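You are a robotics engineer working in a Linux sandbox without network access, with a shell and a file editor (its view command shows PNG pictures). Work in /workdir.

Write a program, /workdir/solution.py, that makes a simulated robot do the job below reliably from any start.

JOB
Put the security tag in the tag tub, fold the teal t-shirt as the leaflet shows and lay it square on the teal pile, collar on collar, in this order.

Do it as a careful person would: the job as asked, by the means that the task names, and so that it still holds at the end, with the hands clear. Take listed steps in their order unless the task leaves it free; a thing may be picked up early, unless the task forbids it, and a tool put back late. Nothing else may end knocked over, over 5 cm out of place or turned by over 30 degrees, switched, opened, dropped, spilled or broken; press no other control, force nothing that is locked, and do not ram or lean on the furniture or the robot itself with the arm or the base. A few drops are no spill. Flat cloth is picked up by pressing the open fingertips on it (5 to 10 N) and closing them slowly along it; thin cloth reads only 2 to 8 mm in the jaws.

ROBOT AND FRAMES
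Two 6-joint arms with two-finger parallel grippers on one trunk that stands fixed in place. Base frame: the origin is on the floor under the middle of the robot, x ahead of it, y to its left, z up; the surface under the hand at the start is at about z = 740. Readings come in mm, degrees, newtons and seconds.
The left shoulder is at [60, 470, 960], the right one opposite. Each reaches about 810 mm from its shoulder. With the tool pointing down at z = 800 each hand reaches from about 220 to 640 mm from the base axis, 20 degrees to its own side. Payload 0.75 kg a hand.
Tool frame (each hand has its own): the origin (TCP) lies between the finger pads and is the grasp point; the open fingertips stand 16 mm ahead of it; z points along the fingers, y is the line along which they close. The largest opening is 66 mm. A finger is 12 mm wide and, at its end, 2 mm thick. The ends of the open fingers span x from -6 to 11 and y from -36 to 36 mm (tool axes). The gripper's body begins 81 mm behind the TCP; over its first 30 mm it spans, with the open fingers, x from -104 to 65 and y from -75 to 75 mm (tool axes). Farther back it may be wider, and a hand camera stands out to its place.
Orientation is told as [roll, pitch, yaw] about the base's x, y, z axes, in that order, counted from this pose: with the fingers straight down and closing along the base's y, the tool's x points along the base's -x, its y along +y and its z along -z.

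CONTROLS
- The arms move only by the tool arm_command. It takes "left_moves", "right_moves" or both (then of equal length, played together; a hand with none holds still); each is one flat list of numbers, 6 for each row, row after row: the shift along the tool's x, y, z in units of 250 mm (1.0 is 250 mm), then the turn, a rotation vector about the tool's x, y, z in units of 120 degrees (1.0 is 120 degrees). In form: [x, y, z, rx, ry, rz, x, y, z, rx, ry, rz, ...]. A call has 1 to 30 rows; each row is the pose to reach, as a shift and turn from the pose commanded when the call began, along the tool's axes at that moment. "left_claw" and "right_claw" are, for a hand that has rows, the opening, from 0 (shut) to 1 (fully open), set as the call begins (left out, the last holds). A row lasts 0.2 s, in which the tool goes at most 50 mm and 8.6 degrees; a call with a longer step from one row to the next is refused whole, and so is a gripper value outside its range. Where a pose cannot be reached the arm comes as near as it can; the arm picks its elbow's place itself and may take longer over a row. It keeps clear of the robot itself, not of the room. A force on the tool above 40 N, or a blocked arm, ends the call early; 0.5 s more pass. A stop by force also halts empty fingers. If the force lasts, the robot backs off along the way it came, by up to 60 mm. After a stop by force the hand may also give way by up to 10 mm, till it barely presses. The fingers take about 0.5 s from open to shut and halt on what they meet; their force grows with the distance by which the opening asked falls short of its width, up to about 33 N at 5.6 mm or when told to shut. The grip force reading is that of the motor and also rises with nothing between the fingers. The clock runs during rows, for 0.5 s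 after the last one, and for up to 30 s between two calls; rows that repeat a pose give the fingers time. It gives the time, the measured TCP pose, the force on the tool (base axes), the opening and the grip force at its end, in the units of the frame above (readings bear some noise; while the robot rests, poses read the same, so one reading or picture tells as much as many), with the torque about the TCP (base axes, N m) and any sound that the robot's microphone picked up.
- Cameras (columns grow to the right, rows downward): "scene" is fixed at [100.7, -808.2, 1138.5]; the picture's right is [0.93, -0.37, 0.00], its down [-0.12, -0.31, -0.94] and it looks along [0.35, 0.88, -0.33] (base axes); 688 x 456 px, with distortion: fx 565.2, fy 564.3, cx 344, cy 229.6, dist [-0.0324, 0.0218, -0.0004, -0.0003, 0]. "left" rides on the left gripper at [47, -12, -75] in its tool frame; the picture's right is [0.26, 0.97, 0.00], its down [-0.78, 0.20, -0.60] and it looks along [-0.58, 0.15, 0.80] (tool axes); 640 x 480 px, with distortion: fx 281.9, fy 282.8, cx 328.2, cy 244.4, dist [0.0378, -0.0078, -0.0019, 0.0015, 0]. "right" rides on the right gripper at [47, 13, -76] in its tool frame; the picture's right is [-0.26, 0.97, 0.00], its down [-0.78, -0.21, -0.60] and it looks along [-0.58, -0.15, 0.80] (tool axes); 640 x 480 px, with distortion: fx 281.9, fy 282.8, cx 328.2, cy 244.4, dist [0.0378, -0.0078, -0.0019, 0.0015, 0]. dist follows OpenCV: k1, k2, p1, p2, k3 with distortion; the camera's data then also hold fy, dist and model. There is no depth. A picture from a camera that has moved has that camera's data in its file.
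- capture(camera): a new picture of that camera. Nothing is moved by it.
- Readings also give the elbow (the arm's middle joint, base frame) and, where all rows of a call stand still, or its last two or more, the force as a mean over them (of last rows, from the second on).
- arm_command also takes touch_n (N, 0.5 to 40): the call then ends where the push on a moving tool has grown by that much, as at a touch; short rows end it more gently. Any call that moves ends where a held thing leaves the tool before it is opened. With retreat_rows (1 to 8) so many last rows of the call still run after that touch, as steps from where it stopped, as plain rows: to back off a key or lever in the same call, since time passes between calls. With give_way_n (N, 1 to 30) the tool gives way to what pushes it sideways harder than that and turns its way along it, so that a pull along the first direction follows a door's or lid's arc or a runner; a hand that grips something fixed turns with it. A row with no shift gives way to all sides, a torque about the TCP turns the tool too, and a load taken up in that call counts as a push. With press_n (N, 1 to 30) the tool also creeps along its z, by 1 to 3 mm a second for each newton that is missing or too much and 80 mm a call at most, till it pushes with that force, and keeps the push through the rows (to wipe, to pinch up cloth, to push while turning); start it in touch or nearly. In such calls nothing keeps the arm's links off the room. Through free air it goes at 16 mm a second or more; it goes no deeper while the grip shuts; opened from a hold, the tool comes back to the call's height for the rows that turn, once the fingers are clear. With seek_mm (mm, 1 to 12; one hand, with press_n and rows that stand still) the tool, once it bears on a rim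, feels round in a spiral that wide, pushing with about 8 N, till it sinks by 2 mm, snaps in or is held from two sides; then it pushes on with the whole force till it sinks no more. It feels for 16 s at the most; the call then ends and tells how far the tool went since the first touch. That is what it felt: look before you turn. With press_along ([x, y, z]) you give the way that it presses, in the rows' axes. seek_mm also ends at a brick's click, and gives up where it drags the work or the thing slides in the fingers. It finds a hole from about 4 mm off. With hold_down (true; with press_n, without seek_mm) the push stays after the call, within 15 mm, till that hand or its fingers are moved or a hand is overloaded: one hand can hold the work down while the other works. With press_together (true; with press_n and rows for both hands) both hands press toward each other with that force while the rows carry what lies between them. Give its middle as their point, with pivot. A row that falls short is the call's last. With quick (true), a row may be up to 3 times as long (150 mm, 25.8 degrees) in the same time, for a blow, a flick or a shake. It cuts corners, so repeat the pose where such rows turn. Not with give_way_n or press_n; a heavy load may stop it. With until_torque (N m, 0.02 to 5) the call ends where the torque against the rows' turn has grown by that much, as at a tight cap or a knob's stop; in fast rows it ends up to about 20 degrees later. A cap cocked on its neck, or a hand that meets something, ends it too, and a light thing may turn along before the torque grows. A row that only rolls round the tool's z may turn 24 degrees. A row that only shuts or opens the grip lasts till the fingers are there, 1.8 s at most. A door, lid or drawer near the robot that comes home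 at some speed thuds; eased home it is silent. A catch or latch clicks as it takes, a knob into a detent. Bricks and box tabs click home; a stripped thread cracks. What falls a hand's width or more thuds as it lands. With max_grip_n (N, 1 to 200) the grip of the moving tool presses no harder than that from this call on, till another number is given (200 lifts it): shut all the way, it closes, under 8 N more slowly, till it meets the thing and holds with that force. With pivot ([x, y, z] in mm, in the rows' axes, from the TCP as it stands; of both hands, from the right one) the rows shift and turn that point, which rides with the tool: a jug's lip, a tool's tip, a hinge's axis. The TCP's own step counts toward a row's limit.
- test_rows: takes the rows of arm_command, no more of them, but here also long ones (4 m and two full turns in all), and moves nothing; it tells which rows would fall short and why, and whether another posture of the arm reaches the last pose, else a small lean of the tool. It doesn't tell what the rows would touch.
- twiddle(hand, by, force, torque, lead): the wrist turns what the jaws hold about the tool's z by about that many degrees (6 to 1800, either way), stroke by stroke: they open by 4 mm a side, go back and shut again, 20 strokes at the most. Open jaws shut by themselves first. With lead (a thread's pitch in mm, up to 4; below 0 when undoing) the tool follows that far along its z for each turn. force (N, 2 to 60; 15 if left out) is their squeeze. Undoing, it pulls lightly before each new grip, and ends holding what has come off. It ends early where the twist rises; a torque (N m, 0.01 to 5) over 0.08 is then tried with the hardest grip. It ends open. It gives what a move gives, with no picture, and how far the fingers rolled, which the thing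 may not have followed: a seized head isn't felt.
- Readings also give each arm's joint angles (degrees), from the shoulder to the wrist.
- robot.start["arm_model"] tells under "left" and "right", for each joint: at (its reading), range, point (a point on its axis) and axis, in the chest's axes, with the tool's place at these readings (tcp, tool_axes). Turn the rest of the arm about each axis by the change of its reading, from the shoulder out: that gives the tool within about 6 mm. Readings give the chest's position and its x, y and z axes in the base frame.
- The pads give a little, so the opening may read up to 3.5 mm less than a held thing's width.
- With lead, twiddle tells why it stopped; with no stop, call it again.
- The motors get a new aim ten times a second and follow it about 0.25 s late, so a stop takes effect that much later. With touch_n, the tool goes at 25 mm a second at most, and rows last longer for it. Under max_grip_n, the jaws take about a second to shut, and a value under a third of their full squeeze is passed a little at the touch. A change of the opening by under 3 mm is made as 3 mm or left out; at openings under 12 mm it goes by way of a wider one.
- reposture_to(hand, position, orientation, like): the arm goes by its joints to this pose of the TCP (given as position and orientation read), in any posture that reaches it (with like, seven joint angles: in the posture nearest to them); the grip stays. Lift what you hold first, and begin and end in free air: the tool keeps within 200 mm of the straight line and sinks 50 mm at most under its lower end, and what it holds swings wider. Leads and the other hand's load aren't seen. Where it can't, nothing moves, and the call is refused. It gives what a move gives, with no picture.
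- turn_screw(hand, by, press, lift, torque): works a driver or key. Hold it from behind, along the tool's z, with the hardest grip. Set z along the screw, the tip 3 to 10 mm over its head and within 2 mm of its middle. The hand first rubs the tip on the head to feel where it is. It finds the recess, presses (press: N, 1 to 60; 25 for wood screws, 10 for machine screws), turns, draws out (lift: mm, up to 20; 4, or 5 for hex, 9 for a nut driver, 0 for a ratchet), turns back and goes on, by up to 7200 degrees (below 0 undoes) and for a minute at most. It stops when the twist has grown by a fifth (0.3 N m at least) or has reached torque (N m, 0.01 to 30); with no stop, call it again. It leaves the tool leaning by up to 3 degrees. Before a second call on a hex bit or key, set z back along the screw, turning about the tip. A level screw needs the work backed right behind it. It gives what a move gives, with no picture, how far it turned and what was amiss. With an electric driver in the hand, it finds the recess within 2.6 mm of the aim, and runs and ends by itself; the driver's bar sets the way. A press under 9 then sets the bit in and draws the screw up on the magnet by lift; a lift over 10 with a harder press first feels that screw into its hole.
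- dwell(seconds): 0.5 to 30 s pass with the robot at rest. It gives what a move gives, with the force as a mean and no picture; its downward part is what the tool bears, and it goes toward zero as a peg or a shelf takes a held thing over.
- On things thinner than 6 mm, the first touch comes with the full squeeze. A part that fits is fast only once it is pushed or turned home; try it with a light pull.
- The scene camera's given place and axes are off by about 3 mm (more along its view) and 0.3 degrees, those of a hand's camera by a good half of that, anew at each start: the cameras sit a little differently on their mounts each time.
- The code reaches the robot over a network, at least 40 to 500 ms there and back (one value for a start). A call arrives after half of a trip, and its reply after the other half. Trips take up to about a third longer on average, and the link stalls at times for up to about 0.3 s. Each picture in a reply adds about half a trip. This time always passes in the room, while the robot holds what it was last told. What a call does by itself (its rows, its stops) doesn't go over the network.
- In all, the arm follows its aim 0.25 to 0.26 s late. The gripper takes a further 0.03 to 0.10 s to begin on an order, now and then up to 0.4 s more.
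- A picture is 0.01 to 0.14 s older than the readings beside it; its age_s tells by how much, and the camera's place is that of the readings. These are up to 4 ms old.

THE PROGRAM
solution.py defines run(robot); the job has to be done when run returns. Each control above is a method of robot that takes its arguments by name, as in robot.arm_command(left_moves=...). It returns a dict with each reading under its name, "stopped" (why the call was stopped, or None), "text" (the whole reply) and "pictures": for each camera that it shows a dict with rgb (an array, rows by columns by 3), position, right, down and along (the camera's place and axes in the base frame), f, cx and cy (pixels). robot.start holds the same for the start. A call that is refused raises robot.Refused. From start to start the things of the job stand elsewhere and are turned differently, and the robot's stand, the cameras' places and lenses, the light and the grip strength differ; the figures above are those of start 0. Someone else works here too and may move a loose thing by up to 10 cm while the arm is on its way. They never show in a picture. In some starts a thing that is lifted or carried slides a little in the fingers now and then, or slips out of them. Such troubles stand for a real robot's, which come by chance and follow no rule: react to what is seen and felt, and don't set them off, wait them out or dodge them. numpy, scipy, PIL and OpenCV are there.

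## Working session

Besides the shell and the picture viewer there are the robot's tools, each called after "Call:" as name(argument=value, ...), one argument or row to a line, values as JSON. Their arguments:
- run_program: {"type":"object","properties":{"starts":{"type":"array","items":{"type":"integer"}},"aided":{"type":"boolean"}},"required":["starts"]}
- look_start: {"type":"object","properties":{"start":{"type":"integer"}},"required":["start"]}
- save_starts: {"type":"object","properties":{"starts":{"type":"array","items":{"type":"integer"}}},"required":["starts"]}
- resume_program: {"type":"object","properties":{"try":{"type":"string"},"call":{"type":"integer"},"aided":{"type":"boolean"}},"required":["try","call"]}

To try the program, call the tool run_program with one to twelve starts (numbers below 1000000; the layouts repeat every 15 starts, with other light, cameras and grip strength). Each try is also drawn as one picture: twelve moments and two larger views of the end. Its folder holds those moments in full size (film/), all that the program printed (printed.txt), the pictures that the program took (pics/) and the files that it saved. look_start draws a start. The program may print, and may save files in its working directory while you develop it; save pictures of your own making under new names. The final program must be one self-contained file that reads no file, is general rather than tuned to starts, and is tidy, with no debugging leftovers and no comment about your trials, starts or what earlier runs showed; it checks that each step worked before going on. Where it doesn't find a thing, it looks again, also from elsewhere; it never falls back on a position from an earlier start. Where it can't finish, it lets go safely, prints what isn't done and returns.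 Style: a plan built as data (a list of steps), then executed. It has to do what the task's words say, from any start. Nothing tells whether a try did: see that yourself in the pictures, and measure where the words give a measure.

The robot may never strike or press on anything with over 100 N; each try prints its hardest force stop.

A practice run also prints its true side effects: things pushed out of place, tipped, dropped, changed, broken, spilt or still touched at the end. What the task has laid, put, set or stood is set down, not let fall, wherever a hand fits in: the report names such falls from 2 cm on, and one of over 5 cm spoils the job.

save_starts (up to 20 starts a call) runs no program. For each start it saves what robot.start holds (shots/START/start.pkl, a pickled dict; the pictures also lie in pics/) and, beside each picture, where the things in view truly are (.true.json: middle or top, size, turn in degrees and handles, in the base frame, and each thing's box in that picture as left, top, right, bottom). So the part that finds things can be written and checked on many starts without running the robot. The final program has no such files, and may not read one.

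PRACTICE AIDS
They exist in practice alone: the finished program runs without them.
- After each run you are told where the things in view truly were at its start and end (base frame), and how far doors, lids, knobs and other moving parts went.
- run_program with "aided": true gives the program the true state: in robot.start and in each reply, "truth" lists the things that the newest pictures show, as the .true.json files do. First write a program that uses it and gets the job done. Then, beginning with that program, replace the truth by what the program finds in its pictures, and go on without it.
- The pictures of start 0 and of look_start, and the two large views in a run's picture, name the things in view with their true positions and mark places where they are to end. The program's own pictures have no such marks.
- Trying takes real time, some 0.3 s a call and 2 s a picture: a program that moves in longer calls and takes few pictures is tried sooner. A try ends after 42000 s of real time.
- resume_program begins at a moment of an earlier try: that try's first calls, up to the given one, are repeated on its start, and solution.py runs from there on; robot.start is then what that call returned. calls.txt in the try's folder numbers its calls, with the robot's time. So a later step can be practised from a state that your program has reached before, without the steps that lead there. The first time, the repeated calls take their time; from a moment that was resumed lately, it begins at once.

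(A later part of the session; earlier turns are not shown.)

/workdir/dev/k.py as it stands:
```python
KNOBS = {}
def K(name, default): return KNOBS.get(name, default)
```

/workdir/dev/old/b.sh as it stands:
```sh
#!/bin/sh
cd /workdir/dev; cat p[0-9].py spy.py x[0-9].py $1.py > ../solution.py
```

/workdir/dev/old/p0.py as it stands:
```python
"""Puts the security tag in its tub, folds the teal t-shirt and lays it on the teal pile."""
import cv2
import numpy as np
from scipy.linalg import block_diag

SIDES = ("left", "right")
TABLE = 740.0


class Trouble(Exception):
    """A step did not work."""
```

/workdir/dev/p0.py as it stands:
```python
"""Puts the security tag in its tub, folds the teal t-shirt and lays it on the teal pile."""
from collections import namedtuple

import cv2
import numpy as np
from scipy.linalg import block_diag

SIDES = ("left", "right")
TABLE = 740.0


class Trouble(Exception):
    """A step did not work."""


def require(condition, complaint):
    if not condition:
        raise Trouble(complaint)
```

```bash
cd /workdir/dev; ls -la; wc -l p?.py; cat b.sh; cat e14.py; ls ../runs | tail -15
```

```text
total 21608
drwxr-xr-x 3 agent agent    4096 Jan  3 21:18 .
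drwxr-xr-x 7 agent agent    4096 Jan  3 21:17 ..
-rwxr-xr-x 1 agent agent      82 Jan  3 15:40 b.sh
-rw-r--r-- 1 agent agent  418655 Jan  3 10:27 ba0.pkl
-rw-r--r-- 1 agent agent    3417 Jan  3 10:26 ba0.py
-rw-r--r-- 1 agent agent    2257 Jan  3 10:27 ba1.py
-rw-r--r-- 1 agent agent    1694 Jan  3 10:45 c1.py
-rw-r--r-- 1 agent agent     575 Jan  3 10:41 c2.py
-rw-r--r-- 1 agent agent 1902015 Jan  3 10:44 c3.pkl
-rw-r--r-- 1 agent agent    1951 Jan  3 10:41 c3.py
-rw-r--r-- 1 agent agent     614 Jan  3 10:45 c4.py
-rw-r--r-- 1 agent agent    1023 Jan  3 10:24 camerr.py
-rw-r--r-- 1 agent agent     778 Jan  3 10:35 col.py
-rw-r--r-- 1 agent agent    1612 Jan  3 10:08 e1.py
-rw-r--r-- 1 agent agent    8575 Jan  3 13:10 e10.py
-rw-r--r-- 1 agent agent    9383 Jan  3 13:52 e11.py
-rw-r--r-- 1 agent agent    1204 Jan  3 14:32 e12.py
-rw-r--r-- 1 agent agent    1212 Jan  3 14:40 e13.py
-rw-r--r-- 1 agent agent     123 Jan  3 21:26 e14.py
-rw-r--r-- 1 agent agent    1190 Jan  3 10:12 e2.py
-rw-r--r-- 1 agent agent    1604 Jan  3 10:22 e3.py
-rw-r--r-- 1 agent agent    1091 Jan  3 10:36 e4.py
-rw-r--r-- 1 agent agent    4055 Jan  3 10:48 e5.py
-rw-r--r-- 1 agent agent   13108 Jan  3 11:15 e6.py
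-rw-r--r-- 1 agent agent    5119 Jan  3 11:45 e7.py
-rw-r--r-- 1 agent agent    7622 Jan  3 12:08 e8.py
-rw-r--r-- 1 agent agent    8447 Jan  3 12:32 e9.py
-rw-r--r-- 1 agent agent    5075 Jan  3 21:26 fake.py
-rw-r--r-- 1 agent agent    1096 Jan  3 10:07 geo.py
-rw-r--r-- 1 agent agent      65 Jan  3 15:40 k.py
-rw-r--r-- 1 agent agent  262656 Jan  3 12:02 k1.npy
-rw-r--r-- 1 agent agent    1069 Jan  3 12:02 k1.py
-rw-r--r-- 1 agent agent     255 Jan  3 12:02 k2.py
-rw-r--r-- 1 agent agent    1442 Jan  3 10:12 kin.py
-rw-r--r-- 1 agent agent    1508 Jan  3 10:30 lag.py
-rw-r--r-- 1 agent agent     794 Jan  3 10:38 lag2.py
-rw-r--r-- 1 agent agent    5246 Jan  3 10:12 lib0.py
-rw-r--r-- 1 agent agent 1834759 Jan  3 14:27 m0.png
-rw-r--r-- 1 agent agent 2260961 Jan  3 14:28 m1.png
-rw-r--r-- 1 agent agent 4101089 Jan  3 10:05 m2.png
-rw-r--r-- 1 agent agent 4284383 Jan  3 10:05 m3.png
-rw-r--r-- 1 agent agent 4077061 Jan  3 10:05 m4.png
-rw-r--r-- 1 agent agent     566 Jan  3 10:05 mont.py
-rw-r--r-- 1 agent agent     737 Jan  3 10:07 o.py
-rw-r--r-- 1 agent agent     647 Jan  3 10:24 o2.py
-rw-r--r-- 1 agent agent     802 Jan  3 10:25 o3.py
-rw-r--r-- 1 agent agent    4403 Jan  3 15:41 off.py
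drwxr-xr-x 2 agent agent    4096 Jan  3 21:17 old
-rw-r--r-- 1 agent agent     387 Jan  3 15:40 p0.py
-rw-r--r-- 1 agent agent   10501 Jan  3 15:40 p1.py
-rw-r--r-- 1 agent agent   15176 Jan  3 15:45 p2.py
-rw-r--r-- 1 agent agent    4606 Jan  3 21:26 p3.py
-rw-r--r-- 1 agent agent    4657 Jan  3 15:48 p4.py
-rw-r--r-- 1 agent agent    3715 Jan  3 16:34 p5.py
-rw-r--r-- 1 agent agent   10511 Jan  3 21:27 p6.py
-rw-r--r-- 1 agent agent    8900 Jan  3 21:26 p7.py
-rw-r--r-- 1 agent agent    2981 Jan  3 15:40 p8.py
-rw-r--r-- 1 agent agent     216 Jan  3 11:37 q1.py
-rw-r--r-- 1 agent agent     956 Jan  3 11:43 q2.py
-rw-r--r-- 1 agent agent     248 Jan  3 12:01 q3.py
-rw-r--r-- 1 agent agent     679 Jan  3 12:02 q4.py
-rw-r--r-- 1 agent agent     694 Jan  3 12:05 q5.py
-rw-r--r-- 1 agent agent     507 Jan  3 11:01 r1.py
-rw-r--r-- 1 agent agent     669 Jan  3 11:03 r2.py
-rw-r--r-- 1 agent agent     276 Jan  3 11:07 r3.py
-rw-r--r-- 1 agent agent     723 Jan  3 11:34 r4.py
-rw-r--r-- 1 agent agent     977 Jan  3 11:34 r5.py
-rw-r--r-- 1 agent agent     765 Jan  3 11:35 r6.py
-rw-r--r-- 1 agent agent     573 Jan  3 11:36 r7.py
-rw-r--r-- 1 agent agent     434 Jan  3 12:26 s1.py
-rw-r--r-- 1 agent agent     745 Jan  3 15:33 s10.py
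-rw-r--r-- 1 agent agent     466 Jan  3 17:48 s11.py
-rw-r--r-- 1 agent agent     411 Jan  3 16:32 s12.py
-rw-r--r-- 1 agent agent     343 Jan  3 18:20 s13.py
-rw-r--r-- 1 agent agent     768 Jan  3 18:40 s14.py
-rw-r--r-- 1 agent agent     830 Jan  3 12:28 s2.py
-rw-r--r-- 1 agent agent     283 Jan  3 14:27 s3.py
-rw-r--r-- 1 agent agent     977 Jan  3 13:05 s4.py
-rw-r--r-- 1 agent agent     485 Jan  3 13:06 s5.py
-rw-r--r-- 1 agent agent     746 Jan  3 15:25 s6.py
-rw-r--r-- 1 agent agent     414 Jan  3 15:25 s7.py
-rw-r--r-- 1 agent agent    1190 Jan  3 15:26 s8.py
-rw-r--r-- 1 agent agent    1371 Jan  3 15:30 s9.py
-rw-r--r-- 1 agent agent    1650 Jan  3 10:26 seg.py
-rw-r--r-- 1 agent agent     763 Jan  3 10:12 sheet.py
-rwxr-xr-x 1 agent agent     216 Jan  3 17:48 sm.sh
-rw-r--r-- 1 agent agent    2839 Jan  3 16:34 spy.py
-rw-r--r-- 1 agent agent     134 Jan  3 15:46 sub.py
-rw-r--r-- 1 agent agent     841 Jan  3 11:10 t1.py
-rw-r--r-- 1 agent agent    1077 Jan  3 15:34 t20.py
-rw-r--r-- 1 agent agent     561 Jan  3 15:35 t21.py
-rw-r--r-- 1 agent agent     729 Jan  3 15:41 t22.py
-rw-r--r-- 1 agent agent    1112 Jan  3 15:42 t23.py
-rw-r--r-- 1 agent agent    1134 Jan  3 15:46 t24.py
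-rw-r--r-- 1 agent agent     554 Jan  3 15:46 t25.py
-rw-r--r-- 1 agent agent    1180 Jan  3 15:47 t26.py
-rw-r--r-- 1 agent agent    3495 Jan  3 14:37 things.pkl
-rw-r--r-- 1 agent agent     596 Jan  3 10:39 tpl.py
-rw-r--r-- 1 agent agent     826 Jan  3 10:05 tr.py
-rw-r--r-- 1 agent agent     605 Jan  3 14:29 u1.py
-rw-r--r-- 1 agent agent    1568 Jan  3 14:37 u2.py
-rw-r--r-- 1 agent agent  870966 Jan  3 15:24 y.png
-rw-r--r-- 1 agent agent 1607886 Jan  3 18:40 z.png
-rw-r--r-- 1 agent agent     645 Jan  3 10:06 z.py
   18 p0.py
  242 p1.py
  288 p2.py
   85 p3.py
  108 p4.py
   81 p5.py
  184 p6.py
  185 p7.py
   73 p8.py
 1264 total
#!/bin/sh
cd /workdir/dev; cat p0.py k.py p[1-9].py spy.py $1.py > ../solution.py
VARS.update({k: dict(sz=16) for k in (0, 11, 5, 6, 9, 7)})
for k in (2, 3, 5, 9): VARS[k] = dict(VARS.get(k, {}), nsh=-47)
016_start6
016_start7
016_start9
017_start0
017_start1
017_start10
017_start11
017_start12
017_start14
017_start2
017_start3
017_start5
017_start6
017_start7
017_start9
```

```bash
cd /workdir/dev; cat p0.py k.py p1.py
```

```text
"""Puts the security tag in its tub, folds the teal t-shirt and lays it on the teal pile."""
from collections import namedtuple

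import cv2
import numpy as np
from scipy.linalg import block_diag

SIDES = ("left", "right")
TABLE = 740.0


class Trouble(Exception):
    """A step did not work."""


def require(condition, complaint):
    if not condition:
        raise Trouble(complaint)
KNOBS = {}
def K(name, default): return KNOBS.get(name, default)


# ---------------------------------------------------------------- geometry

def rotation(vector):
    """Matrix of a rotation vector given in degrees."""
    return cv2.Rodrigues(np.radians(np.asarray(vector, float)))[0]


def rotation_vector(matrix):
    return np.degrees(cv2.Rodrigues(matrix)[0].ravel())


def about_y(angle):
    return rotation([0, angle, 0])


def about_z(angle):
    return rotation([0, 0, angle])


def heading(angle):
    return np.array([np.cos(np.radians(angle)), np.sin(np.radians(angle))])


def bearing(vector):
    return np.degrees(np.arctan2(vector[1], vector[0]))


def wrap(angle, middle=0.0, period=360.0):
    """The equivalent of an angle that is nearest to middle."""
    return (angle - middle + period / 2) % period - period / 2 + middle


def placed(points, pose):
    """Points of a thing's own frame, with the thing at pose (x, y, turn)."""
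    points = np.array(points, float)
    points[..., :2] = points[..., :2] @ about_z(pose[2])[:2, :2].T + pose[:2]
    return points


def within(points, pose):
    """Points of the table, in the frame of a thing at pose."""
    return (np.asarray(points)[..., :2] - pose[:2]) @ about_z(pose[2])[:2, :2]


def distance(a, b):
    return np.linalg.norm(np.asarray(a)[..., :2] - np.asarray(b)[:2], axis=-1)


# ---------------------------------------------------------------- arms

DOWN = np.diag([-1.0, 1.0, -1.0])
UPPER_ARM, FOREARM, HAND, FINGERTIP, OPENING = 305.9, 300.0, 200.0, 16.0, 66.0
JOINT_FRICTION = np.array([0.2, 0.5, 0.5, 0.1, 0.15, 0.27])  # degrees that each joint trails by


def way(xy, z, yaw, lean=(0.0, 0.0)):
    """A waypoint: fingertips, yaw, and the degrees that the fingers lean toward x and y."""
    return np.array([xy[0], xy[1], z, yaw, lean[0], lean[1]], float)


def raised(point, by):
    return point + [0, 0, by, 0, 0, 0]


def above(stop, by):
    return {side: raised(point, by) for side, point in stop.items()}


class Arm:
    """Kinematics of one arm, and what has been learnt about its errors."""

    def __init__(self, side, reading):
        self.side = side
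        self.shoulder = np.array([60.0, 470.0 if side == "left" else -470.0, 960.0])
        self.offsets = np.zeros(6)  # true joint angles less those read
        self.play = np.zeros(6)  # from -1 to 1: the way that each joint last moved
        self.trim = np.zeros(6)  # shift and turn added to every command
        self.command = self.read(reading)
        self.aim = self.waypoint(reading)
        self.angles = self.joints(*self.command)

    def read(self, reading):
        roll, pitch, yaw = reading[self.side + "_orientation"]
        axes = about_z(yaw) @ about_y(pitch) @ rotation([roll, 0, 0]) @ DOWN
        return np.array(reading[self.side + "_position"], float), axes

    def joints(self, position, axes):
        wrist = position - HAND * axes[:, 2] - self.shoulder
        span = np.linalg.norm(wrist)
        slope = np.arctan2(np.hypot(*wrist[:2]), wrist[2])
        corner = [np.arccos(min(1.0, (a * a + span * span - b * b) / (2 * a * span)))
                  for a, b in ((UPPER_ARM, FOREARM), (FOREARM, UPPER_ARM))]
        upper, fore = np.degrees([slope - corner[0], slope + corner[1]])
        m = (about_z(bearing(wrist)) @ about_y(fore)).T @ axes
        return np.array([bearing(wrist), upper, fore - upper, bearing(m[:2, 2]),
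                         np.degrees(np.arccos(np.clip(m[2, 2], -1, 1))), bearing([-m[2, 0], m[2, 1]])])

    def pose(self, q):
        upper = about_z(q[0]) @ about_y(q[1])
        fore = upper @ about_y(q[2])
        axes = fore @ about_z(q[3]) @ about_y(q[4]) @ about_z(q[5])
        return self.shoulder + UPPER_ARM * upper[:, 2] + FOREARM * fore[:, 2] + HAND * axes[:, 2], axes

    def waypoint(self, reading):
        """Where the fingertips truly are."""
        position, axes = self.pose(self.joints(*self.read(reading)) + self.offsets)
        fingers = axes[:, 2]
        lean = heading(bearing(fingers)) * np.degrees(np.arccos(np.clip(-fingers[2], -1, 1)))
        upright = rotation([-lean[1], lean[0], 0]) @ axes
        tip = position + FINGERTIP * fingers
        yaw = wrap(bearing(-upright[:2, 0]), bearing(tip - self.shoulder))
        return way(tip, tip[2], yaw, lean)

    def angles_at(self, point):
        """Joint readings that put the fingertips at a waypoint."""
        axes = rotation([point[5], -point[4], 0]) @ about_z(point[3]) @ DOWN
        return self.joints(point[:3] - FINGERTIP * axes[:, 2], axes) - self.offsets

    def offsets_prior(self):
        """Inverse covariance of the offsets: they turn the hand by degrees, yet shift it by little."""
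        q = self.angles_at(way((400, self.shoulder[1] / 2), TABLE + 40, 0))
        shifts = np.array([self.pose(q + change)[0] - self.pose(q)[0] for change in np.eye(6)])
        return np.diag(np.array([1.0, 0.7, 0.7, 2.5, 2.0, 2.5]) ** -2) + shifts @ shifts.T / 2.5 ** 2

    def reaches(self, point):
        q = self.angles_at(point)
        return q[1] < 78 and q[2] > 24 and q[4] < 122

    def within_reach(self, point, direction=None):
        """The waypoint with the least lean added, outward if not told, that the arm needs."""
        if self.reaches(point):
            return point
        if direction is None:
            direction = bearing(point[:3] - self.shoulder)
        lean = np.r_[0, 0, 0, 0, heading(direction)]
        enough = next((t for t in range(6, 61, 6) if self.reaches(point + t * lean)), None)
        if enough is None:
            raise Trouble(f"the {self.side} hand cannot reach {point[:3].round()}")
        for step in (3.0, 1.5, 0.75, 0.4):
            if self.reaches(point + (enough - step) * lean):
                enough -= step
        return point + enough * lean

    def leaning(self, point, direction, wanted):
        """The waypoint leaning toward a bearing by as much of wanted as keeps the wrist from straightening."""
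        step = np.r_[0, 0, 0, 0, heading(direction)]
        for _ in range(int(wanted)):
            q = self.angles_at(point + step)
            if q[4] < 22 or abs(q[3]) > 80 or abs(q[5]) > 165:
                break
            point = point + step
        return point

    def lead(self, point):
        """The pose to command next so that the arm, for all its friction, gets to a waypoint."""
        q = self.angles_at(self.within_reach(point))
        self.play = np.clip(self.play + (q - self.angles) / 0.15, -1, 1)
        self.angles, self.aim = q, point
        position, axes = self.pose(q + JOINT_FRICTION * self.play)
        return position + self.trim[:3], rotation(self.trim[3:]) @ axes

    def rows(self, poses):
        """The poses as rows of one call."""
        position, axes = self.command
        return [float(value) for p, a in poses
                for value in np.r_[axes.T @ (p - position) / 250, rotation_vector(axes.T @ a) / 120]]

    def miss(self, reading):
        """Shift and turn from where the hand rests to where it should."""
        (position, axes), (wanted, wanted_axes) = self.read(reading), self.pose(self.angles)
        return np.r_[wanted - position, rotation_vector(wanted_axes @ axes.T)]

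    def resume(self, reading):
        """Takes the place where a call left the hand as the one that was commanded."""
        self.angles = self.joints(*self.read(reading))
        self.command = self.lead(self.waypoint(reading))


class Hands:
    """Moves both arms through waypoints."""

    def __init__(self, robot):
        self.robot = robot
        self.reading = dict(robot.start)
        self.arms = {side: Arm(side, robot.start) for side in SIDES}

    def aim(self, side):
        return self.arms[side].aim.copy()

    def width(self, side):
        return self.reading[side + "_grip_width"]

    def send(self, paths, opening=None, **options):
        for side, poses in paths.items():
            options[side + "_moves"] = self.arms[side].rows(poses)
            if opening is not None:
                options[side + "_claw"] = (opening[side] if isinstance(opening, dict) else opening) / OPENING
        reply = self.robot.arm_command(**options)
        self.reading.update(reply)
        for side, poses in paths.items():
            self.arms[side].command = poses[-1]
        cut_short = reply["stopped"] or ("out of reach" in reply["text"] and "a pose is out of reach")
        if cut_short:
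            for side in paths:
                self.arms[side].resume(reply)
            raise Trouble(f"a move ended early: {cut_short}")

    def follow(self, routes, step=42.0, eased=False, **options):
        """Plays routes of equally many waypoints together, in rows of at most step mm.

        Eased, the hands take a second to start and to stop, so that hanging cloth does not swing.
        """
        legs = np.array([[self.arms[side].aim, *points] for side, points in routes.items()])
        change = np.diff(legs, axis=1)
        cuts = np.maximum(np.linalg.norm(change[..., :3], axis=2) / (2 if eased else 5),
                          np.linalg.norm(change[..., 3:], axis=2)).max(axis=0)
        fine = [legs[:, leg] + share * change[:, leg]
                for leg, count in enumerate(cuts) for share in np.linspace(0, 1, int(count) + 2)[1:]]
        poses = [[self.arms[side].lead(point) for side, point in zip(routes, points)] for points in fine]
        rows = [[self.arms[side].command for side in routes]]
        for done, (now, after) in enumerate(zip(poses, poses[1:])):
            limit = min(step, np.sqrt(0.8 * step * min(done, len(poses) - done))) if eased else step
            if any(np.linalg.norm(p - q) > limit or np.linalg.norm(rotation_vector(a.T @ b)) > 8
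                   for (p, a), (q, b) in zip(rows[-1], after)):
                rows.append(now)
        rows.append(poses[-1])
        for first in range(1, len(rows), 30):
            self.send(dict(zip(routes, zip(*rows[first:first + 30]))), **options)

    def go(self, *stops, **options):
        """Moves through stops, each of which gives a waypoint for the same hands."""
        self.follow({side: [stop[side] for stop in stops] for side in stops[0]}, **options)

    def stay(self, sides, rows=1, **options):
        self.send({side: [self.arms[side].command] * rows for side in sides}, **options)

    def settle(self, sides):
        """In free air: adds what the hands miss their aims by to the commands that follow."""
        for side in sides:
            self.arms[side].trim += self.arms[side].miss(self.reading)
```

```bash
cd /workdir/dev; cat p2.py p3.py p4.py
```

```text
# ---------------------------------------------------------------- seeing

class View:
    """One picture, sorted into the colours of the table and of the things on it."""

    def __init__(self, picture, mount, arm=None, reading=None):
        self.mount, self.arm = mount, arm
        self.position = np.array(picture["position"], float)
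        self.axes = np.array([picture["right"], picture["down"], picture["along"]], float).T
        self.matrix = np.array([[picture["f"], 0, picture["cx"]], [0, picture["fy"], picture["cy"]], [0, 0, 1]])
        self.distortion = np.array(picture["dist"], float)
        self.angles = arm.joints(*arm.read(reading)) if arm else None
        self.found = {}
        image = np.log(cv2.GaussianBlur(picture["rgb"].astype(np.float32), (0, 0), 0.8) + 6)
        red, green, blue = np.moveaxis(image, 2, 0)
        brown = (red - green > 0.08) & (red - green < 0.45) & (green - blue > 0) & (green - blue < 0.45) & (red > 4.5)
        brown &= np.abs(red - 2 * green + blue) < 0.2
        red, green, blue = np.moveaxis(image - (np.median(image[brown], axis=0) if brown.any() else 0), 2, 0)
        cool, yellow = (green + blue) / 2 - red, green - blue
        self.levels = {"teal": cool, "yellow": yellow, "white": cool}
        masks = {"table": (np.abs(cool) < 0.16) & (np.abs(yellow) < 0.17) & (green > -0.75),
                 "teal": (cool > 0.6) & (yellow < 0) & (yellow > -0.5) & (green > -0.8),
                 "yellow": (yellow > 0.35) & (green - red > -0.15) & (green - red < 0.25) & (green > -0.6),
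                 "white": (cool > 0.19) & (cool < 0.6) & (yellow < -0.08) & (green > -0.5),
                 "pale": (cool > 0.15) & (cool < 0.6) & (green > 0.15),
                 "orange": (cool < -0.1) & (red > 0)}
        self.masks = {name: cv2.morphologyEx(mask.astype(np.uint8), cv2.MORPH_OPEN, np.ones((3, 3)))
                      for name, mask in masks.items()}

    def frame(self):
        """The camera's place and axes, corrected by the calibration."""
        position, axes = self.position + self.axes @ self.mount[:3], self.axes @ rotation(self.mount[3:])
        if self.arm is None:
            return position, axes
        (read, read_axes), (true, true_axes) = self.arm.pose(self.angles), self.arm.pose(self.angles + self.arm.offsets)
        turn = true_axes @ read_axes.T
        return true + turn @ (position - read), turn @ axes

    def sample(self, name, points):
        """A colour's mask at points of the room; 0 outside the picture."""
        position, axes = self.frame()
        x, y, z = np.moveaxis((points - position) @ axes, -1, 0)
        x, y = x / np.maximum(z, 1), y / np.maximum(z, 1)
        square = np.minimum(x * x + y * y, 3)
        k1, k2, p1, p2, _ = self.distortion
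        scale = 1 + k1 * square + k2 * square ** 2
        column = self.matrix[0, 0] * (x * scale + 2 * p1 * x * y + p2 * (square + 2 * x * x)) + self.matrix[0, 2]
        row = self.matrix[1, 1] * (y * scale + 2 * p2 * x * y + p1 * (square + 2 * y * y)) + self.matrix[1, 2]
        return pick(self.masks[name], np.stack([column, row], -1)).astype(np.float32)

    def edges(self, colour):
        """Where a colour borders on what it lies on: rays (x/z, y/z) and outward directions."""
        if colour not in self.found:
            mask, level = self.masks[colour], self.levels[colour]
            contours = cv2.findContours(mask, cv2.RETR_LIST, cv2.CHAIN_APPROX_NONE)[0]
            spots = np.vstack([c[::4, 0] for c in contours if len(c) > 16] + [[[0, 0]]])
            soft = cv2.GaussianBlur(mask.astype(np.float32), (0, 0), 2.0)
            outward = -np.stack([cv2.Sobel(soft, cv2.CV_32F, *d)[spots[:, 1], spots[:, 0]] for d in ((1, 0), (0, 1))], 1)
            outward /= np.linalg.norm(outward, axis=1, keepdims=True) + 1e-9
            across = spots[:, None] + outward[:, None] * np.arange(-2.5, 6.6, 0.5)[:, None]
            ground = self.masks["table"] | self.masks["teal"] & ~mask
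            clean = (pick(mask, across[:, :1]) * pick(ground, across[:, -3:])).all(axis=1)
            profile = pick(np.exp(-level), across, cv2.INTER_LINEAR)
            inside = np.clip((profile - profile[:, -1:]) / (profile[:, :1] - profile[:, -1:] + 1e-6), 0, 1)
            pixels = spots + outward * (inside.sum(axis=1, keepdims=True) / 2 - 2.75)
            rays = cv2.undistortPoints(pixels[:, None], self.matrix, self.distortion)[:, 0]
            self.found[colour] = rays[clean], outward[clean]
        return self.found[colour]


def pick(image, pixels, mode=cv2.INTER_NEAREST):
    pixels = np.clip(pixels, -9, 9999).astype(np.float32)
    return cv2.remap(image, pixels[..., 0], pixels[..., 1], mode)


class Shape:
    """A thing's model: flat outline or convex solid, at a pose that the pictures refine."""

    def __init__(self, colour, points, pose, solid=True, play=()):
        """play: (shifts of the points for one unit, likely units) for each way the shape may vary."""
        self.colour, self.base, self.solid = colour, np.array(points, float), solid
        self.modes = np.array([mode for mode, _ in play]).reshape(len(play), *self.base.shape)
        self.values = np.r_[pose, np.zeros(len(play))]
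        self.spread = np.r_[60.0, 60.0, 25.0, [spread for _, spread in play]]
        self.support = 0.0

    @property
    def pose(self):
        return self.values[:3]

    def own_points(self):
        return self.base + np.tensordot(self.values[3:], self.modes, 1)

    def points(self):
        return placed(self.own_points(), self.pose)

    def match(self, view, limit):
        """Pairs a view's edges with sides of the silhouette: rays, ends of the sides, and noise."""
        position, axes = view.frame()
        seen = (self.points() - position) @ axes
        ahead = np.flatnonzero(seen[:, 2] > 15)
        flat = seen[:, :2] / np.maximum(seen[:, 2:], 15)
        if self.solid and len(ahead) > 2:
            first = ahead[cv2.convexHull(flat[ahead].astype(np.float32), clockwise=True, returnPoints=False).ravel()]
            second = np.roll(first, -1)
        else:
            first = ahead[np.isin((ahead + 1) % len(seen), ahead)]
            second = (first + 1) % len(seen)
        rays, outward = view.edges(self.colour)
        if not len(first) or not len(rays):
            return rays[:0], first[:0], second[:0], np.zeros(0)
        side = flat[second] - flat[first]
        length = np.linalg.norm(side, axis=1) + 1e-9
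        to = rays[:, None] - flat[first]
        share = np.clip((to * side).sum(axis=2) / length ** 2, 0, 1)
        depth = 1 / ((1 - share) / seen[first, 2] + share / seen[second, 2])
        gap = np.linalg.norm(to - share[..., None] * side, axis=2) * depth
        gap[outward @ (side[:, ::-1] * [-1, 1]).T < 0.7 * length] = np.inf
        index, nearest = np.arange(len(rays)), gap.argmin(axis=1)
        keep = gap[index, nearest] < limit
        noise = np.hypot(0.7 / view.matrix[0, 0], 1.5 / depth[index, nearest])
        return rays[keep], first[nearest][keep], second[nearest][keep], noise[keep]


def fit(shapes, views, calibration=(), limits=(45, 30, 20, 12, 8, 6, 5)):
    """Fits shapes, and the given calibration values, to the edges in the views.

    calibration lists (array, inverse covariance about zero); the arrays are changed in place.
    """
    blocks = [(shape.values, np.diag(shape.spread ** -2)) for shape in shapes] + list(calibration)
    prior = block_diag(*[matrix for _, matrix in blocks])
    expected = np.concatenate([np.r_[shape.pose, np.zeros(len(shape.modes))] for shape in shapes]
                              + [np.zeros(len(array)) for array, _ in calibration])

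    def errors(pairs):
        frames = {view: view.frame() for view in views}
        points = {shape: shape.points() for shape in shapes}
        found = []
        for (shape, view), (rays, first, second, noise) in pairs.items():
            seen = (points[shape] - frames[view][0]) @ frames[view][1]
            plane = np.cross(seen[first], seen[second])
            found.append(((plane[:, :2] * rays).sum(axis=1) + plane[:, 2]) / np.hypot(*plane[:, :2].T) / noise)
        return np.concatenate(found)

    for limit in limits:
        pairs = {(shape, view): shape.match(view, limit) for shape in shapes for view in views}
        error, slopes = errors(pairs), []
        for array, _ in blocks:
            for k in range(len(array)):
                array[k] += 0.01
                slopes.append((errors(pairs) - error) / 0.01)
                array[k] -= 0.01
        slopes, now, change = np.array(slopes).T, np.concatenate([a for a, _ in blocks]), np.zeros(len(prior))
        for _ in range(4):
            weighted = slopes.T * 0.15 / ((limit / 5) ** 2 + (error + slopes @ change) ** 2)
            change = np.linalg.solve(weighted @ slopes + prior, prior @ (expected - now) - weighted @ error)
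        for array, _ in blocks:
            array += change[:len(array)]
            change = change[len(array):]
    for shape in shapes:
        shape.support = sum(len(shape.match(view, limits[-1])[0]) for view in views)


CELL = 4.0
MAP_CORNER = np.array([120.0, -760.0])
MAP = np.stack(np.meshgrid(np.arange(120, 860, CELL), np.arange(-760, 760, CELL)), -1)


def sightings(views, colours, z, cells=MAP):
    """A map of the table at height z: how many of the views show one of the colours."""
    points = np.dstack([cells, np.full(cells.shape[:2], z)])
    return sum((view.sample(colour, points) for view in views for colour in colours), np.zeros(cells.shape[:2]))


def evidence(views, colour, z):
    """A map that is near 1 where the views show a colour, and near -1 where they show table or cloth instead."""
    present, absent = sightings(views, [colour], z), sightings(views, {"table", "teal"} - {colour}, z)
    return (present - absent) / (present + absent + 0.5)


def closed(chart, gap):
    """The cells of a map that are set, with gaps narrower than so many cells filled in."""
    return cv2.morphologyEx((chart > 0).astype(np.uint8), cv2.MORPH_CLOSE, np.ones((gap, gap)))


def clearance(chart):
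    """How far each cell of a map is from the nearest one that is not set, in mm."""
    return cv2.distanceTransform(chart.astype(np.uint8), cv2.DIST_L2, 5) * CELL


def footprint(points, margin=0.0, corner=MAP_CORNER, size=MAP.shape[:2], solid=False):
    """The cells of a map that an outline covers."""
    cells = np.zeros(size, np.uint8)
    outline = np.round((np.asarray(points)[:, :2] - corner) / CELL * 16).astype(np.int32)
    outline = cv2.convexHull(outline) if solid else outline
    cv2.fillPoly(cells, [outline], 1, shift=4)
    if margin:
        cv2.polylines(cells, [outline], True, 1, int(2 * margin / CELL), shift=4)
    return cells.astype(np.float32)


def search(chart, points, turns, solid):
    """The pose at which an outline best fits a map, and how well the part in view fits: 1 at best."""
    half = int(distance(points, (0, 0)).max() / CELL) + 9

    def mean(image, cells):
        return cv2.filter2D(image, -1, cells / cells.sum(), borderType=cv2.BORDER_CONSTANT)

    best = -np.inf, None, None, None
    for turn in turns:
        inner, near, outer = (footprint(placed(points, [0, 0, turn]), margin, -half * CELL, (2 * half + 1,) * 2, solid)
                              for margin in (0, 10, 26))
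        inside, around = mean(chart, inner), -mean(chart, outer - near)
        _, score, _, (column, row) = cv2.minMaxLoc(inside + around + np.minimum(inside, around))
        if score > best[0]:
            best = score, (row, column), turn, (inner, outer - near)
    _, spot, turn, parts = best
    quality = [sign * mean(chart, part)[spot] / (mean(np.abs(chart), part)[spot] + 0.03)
               for sign, part in zip((1, -1), parts)]
    return np.r_[MAP[spot], turn], min(quality)


def rounded_box(length, width, radius, levels):
    """Points on a box with round corners; levels lists (z, inset)."""
    return np.array([[*(np.sign(heading(corner + 45)) * (np.array([length, width]) / 2 - radius - inset)
                        + radius * heading(corner + turn)), z]
                     for z, inset in levels for corner in (0, 90, 180, 270) for turn in (0, 45, 90)])


def find(views, colour, points, z, turns, mask=1.0, solid=True, least=0.5):
    """The shape of a thing that the views show, or None."""
    pose, quality = search(evidence(views, colour, z) * mask, points, turns, solid)
    note('   find', colour, len(points), pose, round(quality, 2))  #DEV
    return Shape(colour, points, pose, solid) if quality > least else None


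def area(views, colour, points):
    """How much of a colour the best of the views shows inside a flat outline, in square mm."""
    return max((sightings([view], [colour], points[0, 2]) * footprint(points)).sum() for view in views) * CELL ** 2


FINE_MAP = np.stack(np.meshgrid(np.arange(140, 780, CELL / 2), np.arange(-640, 700, CELL / 2)), -1)


def silhouette(views, z, other=None):
    """The outline of the largest teal patch at height z, leaving out what another shape covers."""
    votes = -sightings(views, ["table"], z, FINE_MAP)
    for view in views:
        teal = sightings([view], ["teal"], z, FINE_MAP)
        if other is not None:
            eye, corners = view.frame()[0], other.points()
            shadow = eye[:2] + (corners[:, :2] - eye[:2]) * (eye[2] - z) / (eye[2] - corners[:, 2:])
            teal *= 1 - footprint((shadow - FINE_MAP[0, 0]) * 2, 24, 0, FINE_MAP.shape[:2], True)
        votes += teal
    cells = closed(cv2.GaussianBlur(votes, (0, 0), 1.0) - 0.3, 5)
    contours = cv2.findContours(cells, cv2.RETR_EXTERNAL, cv2.CHAIN_APPROX_NONE)[0]
    require(contours, "the shirt is not in view")
    return FINE_MAP[0, 0] + CELL / 2 * max(contours, key=cv2.contourArea)[:, 0]


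def farthest(points, direction):
    reach = points @ heading(direction)
    return points[reach > reach.max() - 2].mean(axis=0)


def extent(points, axis, sign, low, high):
    """How far an outline reaches one way along an axis, between two values of the other axis."""
    lanes = [sign * points[np.abs(points[:, 1 - axis] - lane) <= 2, axis] for lane in np.arange(low, high, 4.0)]
    ends = [lane.max() for lane in lanes if len(lane)]
    require(ends, "a part of the shirt is not where it should be")
    return np.median(ends)


def oblong(outline, turn):
    """Pose, length, and widths at the back and the front of a roughly oblong outline."""
    for _ in range(3):
        points = within(outline, [0, 0, turn])
        low, high = np.percentile(points, [3, 97], axis=0)
        middle, half = (low + high) / 2, (high - low) / 2
        front, back = (extent(points - middle, 0, sign, -0.7 * half[1], 0.7 * half[1]) for sign in (1, -1))
        left, right = np.array([[extent(points - middle, 1, sign, start, start + half[0] / 2)
                                 for start in (-0.8 * half[0], 0.2 * half[0])] for sign in (1, -1)])
        centre = (left - right) / 2
        place = placed(middle + [(front - back) / 2, centre.mean()], [0, 0, turn])
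        turn += bearing([half[0], centre[1] - centre[0]])
    return np.r_[place, turn], front + back, left + right


# ---------------------------------------------------------------- the things

# The shirt's own frame: x toward the collar, the origin midway between the tips of the sleeves.
# It comes face up, with the hem thrown slantwise over the chest.
RUMPLED = [(-87, 204, 742), (-73, 167, 742), (-125, 168, 743), (-180, 169, 744), (-248, 213, 746), (-276, 171, 750),
           (-232, 88, 750), (-190, 6, 750), (-146, -80, 750), (-101, -163, 749), (-76, -167, 742), (-87, -204, 742),
           (1, -262, 742), (37, -207, 742), (68, -151, 742), (109, -52, 742), (100, -35, 742), (95, 0, 742),
           (100, 35, 742), (109, 52, 742), (68, 151, 742), (37, 207, 742), (1, 262, 742)]
RUMPLED_HEM, RUMPLED_TOP, HEM_CORNER = RUMPLED[1:8], RUMPLED[14:], (-248, 213)
# Face down: the side that lies open, and the whole outline with the other side folded in.
OPEN_SIDE = [(100, -35, 742), (95, 0, 742), (100, 35, 742), (109, 52, 742), (68, 151, 742), (37, 207, 742),
             (1, 262, 742), (-87, 204, 742), (-74, 167, 742), (-200, 168, 742), (-335, 168, 742), (-335, 40, 742)]
HALF_FOLDED = OPEN_SIDE + [(-335, -92, 746), (100, -70, 746), (109, -52, 742)]
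PILE = np.array([(x, side * y, z) for side in (1, -1) for x, y, z in [
    (-117, 0, 746), (-114, 62, 746), (-106, 83, 746), (20, 91, 746), (90, 93, 746), (112, 53, 746),
    (-111, 0, 795), (-108, 60, 795), (-102, 84, 795), (20, 92, 795), (87, 90, 795), (98, 53, 795)]], float)
PILE_WITH_SHIRT = np.vstack([PILE, rounded_box(220, 186, 12, [(818, 0)])])
PILE_TOP, PILE_LENGTH, PILE_WIDTH = 802.0, 229.0, 189.0
TUB = rounded_box(131, 81, 8, [(741, 3), (780, 0)])
TAG = np.vstack([rounded_box(60, 22, 6, [(741, 0), (750, 0)]),
                 rounded_box(24, 24, 11, [(752, 0), (763, 4)]) + [18, 0, 0]])

Folded = namedtuple("Folded", "pose length widths outline")


class Cell:
    """The robot, and what it knows of the table."""

    def __init__(self, robot):
        self.robot = robot
        self.hands = Hands(robot)
        self.arms = self.hands.arms
        self.mounts = {camera: np.zeros(6) for camera in (*SIDES, "scene")}
        self.overview = self.take_in(robot.start)  # the views of the whole table
        self.views = []  # the views that the next step goes by
        self.shirt = self.folded = self.pile = self.tub = None
        self.home = None  # where the pile belongs, once it has been moved
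        self.laid = False  # whether the shirt has been put on the pile
        self.retries = 0  # of the step in hand

    def take_in(self, reply):
        return [View(picture, self.mounts[camera], self.arms.get(camera), self.hands.reading)
                for camera, picture in reply["pictures"].items()]

    def look(self, *cameras):
        return [view for camera in cameras for view in self.take_in(self.robot.capture(camera=camera))]

    def look_from(self, posts):
        self.hands.go(posts, opening=OPENING)
        return self.look(*posts)

    def calibration(self):
        mount = np.diag(np.array([1.5, 1.5, 1.5, 0.15, 0.15, 0.15]) ** -2)
        return ([(arm.offsets, arm.offsets_prior()) for arm in self.arms.values()]
                + [(values, mount if camera in SIDES else mount / 3) for camera, values in self.mounts.items()])

    def off_pile(self):
        return 1 - footprint(self.pile.points(), 40, solid=True)


LOOKOUTS = [{"left": way((260, 200), 1115, 0), "right": way((260, -260), 1115, 0)},
            {"left": way((400, 330), 1100, -80), "right": way((400, -330), 1100, 80)},
            {"left": way((400, 200), 1080, 40), "right": way((400, -200), 1080, -40)},
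            {"left": way((280, 430), 1080, 0, (-12, 0)), "right": way((280, -60), 1080, 0, (-12, 0))}]


def survey(cell):
    for posts in LOOKOUTS[2:] if cell.retries else LOOKOUTS[:2]:
        cell.overview += cell.look_from(posts)


def see_things(cell):
    """Finds shirt, pile and tub, and with them the errors of the arms and cameras."""
    views = cell.overview
    cell.shirt = find(views, "teal", RUMPLED, 744, range(-180, 180, 5), solid=False)
    require(cell.shirt, "the shirt is not to be seen")
    fit([cell.shirt], views, cell.calibration(), (70, 50, 35, 25, 15, 10))
    cell.pile = find(views, "teal", PILE, 780, range(-45, 46, 6), 1 - footprint(cell.shirt.points(), 20))
    require(cell.pile, "the pile is not to be seen")
    cell.tub = find(views, "yellow", TUB, 760, range(-90, 90, 10))
    require(cell.tub, "the tub is not to be seen")
    fit([cell.shirt, cell.pile, cell.tub], views, cell.calibration(), (25, 15, 10, 7, 5))
    note('   things', cell.shirt.pose, cell.pile.pose, cell.tub.pose)  #DEV


# ---------------------------------------------------------------- the tag

def find_tag(cell, views, mask=1.0):
    tabletop = closed(sightings(cell.overview, ["table", "teal"], TABLE), 19)  # the floor is as pale as the tag
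    mask = mask * tabletop * cell.off_pile() * (1 - footprint(cell.tub.points(), 12, solid=True))
    found = find(views, "white", TAG * [0.8, 0.6, 1], 750, range(-90, 90, 15), mask, least=0.75)
    if found is None:
        return None
    both_ways = [Shape("white", TAG, found.pose + [0, 0, turn]) for turn in (0, 180)]
    for shape in both_ways:
        fit([shape], views, limits=(12, 8, 5, 4, 1.5))
    return max(both_ways, key=lambda shape: shape.support)


def locate_tag(cell):
    """The tag's pose; looks from one place after another till it shows."""
    tag = None if cell.retries else find_tag(cell, cell.overview)
    views = []
    for first, second in (LOOKOUTS[:2], LOOKOUTS[2:]):
        if tag is None:
            views += cell.look_from(first) + cell.look_from(second)
            tag = find_tag(cell, views)
    require(tag, "the tag is not to be seen")
    return tag.pose


def free_spot(cell):
    """A bare place on the table that both hands reach."""
    room = clearance(evidence(cell.overview, "teal", TABLE + 2) < -0.5)
    for arm in cell.arms.values():
        room[distance(MAP, arm.shoulder) > 580] = 0
    room[MAP[..., 0] < 280] = 0
    return MAP.reshape(-1, 2)[room.argmax()]


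def off_trunk(xy, z, yaw):
    """A waypoint that leans enough to keep the gripper's body off the robot's trunk."""
    return way(xy, z, yaw, (-max(0, 280 - xy[0]) / 3, 0))


def take_tag(cell, side, pose):
    """Looks closely at the tag and grips it across; gives the waypoint of the grip."""
    hands = cell.hands
    yaw = wrap(pose[2], -30 if side == "left" else 20, 180)
    hands.go({side: off_trunk(pose, TABLE + 170, yaw)}, {side: off_trunk(pose, TABLE + 90, yaw)}, opening=OPENING)
    views = cell.look(side)
    tag = find_tag(cell, views, footprint([pose, pose], 150))
    require(tag, "the tag is no longer where it was")
    on_cloth = area(views, "teal", placed(rounded_box(70, 50, 8, [(745, 0)]), tag.pose)) > 700
    grip = off_trunk(placed([12 if on_cloth else 3, 0], tag.pose), TABLE + (12 if on_cloth else 4),
                     wrap(tag.pose[2], yaw, 180))
    grip[2] += 16 * abs(np.sin(np.radians(grip[4:] @ heading(grip[3] + 90))))
    note('   tag', tag.pose, tag.support, on_cloth, grip)  #DEV
    hands.go({side: raised(grip, 70)}, {side: raised(grip, 35)}, opening=46)
    hands.settle([side])
    hands.go({side: grip}, step=20)
    hands.stay([side], opening=0)
    require(8 < hands.width(side) < 34, "the fingers missed the tag")
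    return grip


def set_tag_down(cell, side, goal):
    hands = cell.hands
    hands.settle([side])
    hands.go({side: goal}, step=20)
    hands.stay([side], opening=hands.width(side) + 9)
    hands.go({side: raised(goal, 90)})


def look_at_tub(cell):
    views = cell.look_from({"right": way((max(cell.tub.pose[0] - 30, 250), cell.tub.pose[1]), 960, 0, (-15, 0))})
    tub = find(views, "yellow", TUB, 760, range(-90, 90, 10))
    if tub is None:
        tub = find(cell.look_from(LOOKOUTS[0]) + cell.look("scene"), "yellow", TUB, 760, range(-90, 90, 10))
    require(tub, "the tub is not to be seen")
    fit([tub], views, limits=(15, 10, 7, 5))
    note('   tub', tub.pose, tub.support)  #DEV
    cell.tub = tub
    return views


def move_tag(cell):
    """Carries the tag low to the tub, by way of a spot on the table if only the left hand reaches it."""
    hands = cell.hands
    pose = locate_tag(cell)
    if distance(pose, cell.arms["right"].shoulder) > 590:
        hands.go({"right": LOOKOUTS[1]["right"]})
        grip = take_tag(cell, "left", pose)
        goal = way(free_spot(cell), grip[2] + 1, 0)
        hands.go({"left": raised(grip, 32)}, {"left": raised(goal, 32)})
        set_tag_down(cell, "left", goal)
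        pose = goal[[0, 1, 3]]
    hands.go({"left": LOOKOUTS[1]["left"]})
    look_at_tub(cell)
    grip = take_tag(cell, "right", pose)
    across = wrap(cell.tub.pose[2] + 90, 0, 180)
    goal = off_trunk(cell.tub.pose, grip[2] + 6, across - np.copysign(40, across))
    hands.go({"right": raised(grip, 50)}, {"right": raised(goal, 45)})
    set_tag_down(cell, "right", goal)


def see_tag_in_tub(cell):
    views = look_at_tub(cell)
    floor = placed(rounded_box(112, 62, 8, [(754, 0)]), cell.tub.pose)
    note('   in tub', area(views, "pale", floor), area(views, "white", floor), area(views, "yellow", floor)); tag('tub')  #DEV
    require(area(views, "pale", floor) > 200, "the tag is not in the tub")
```

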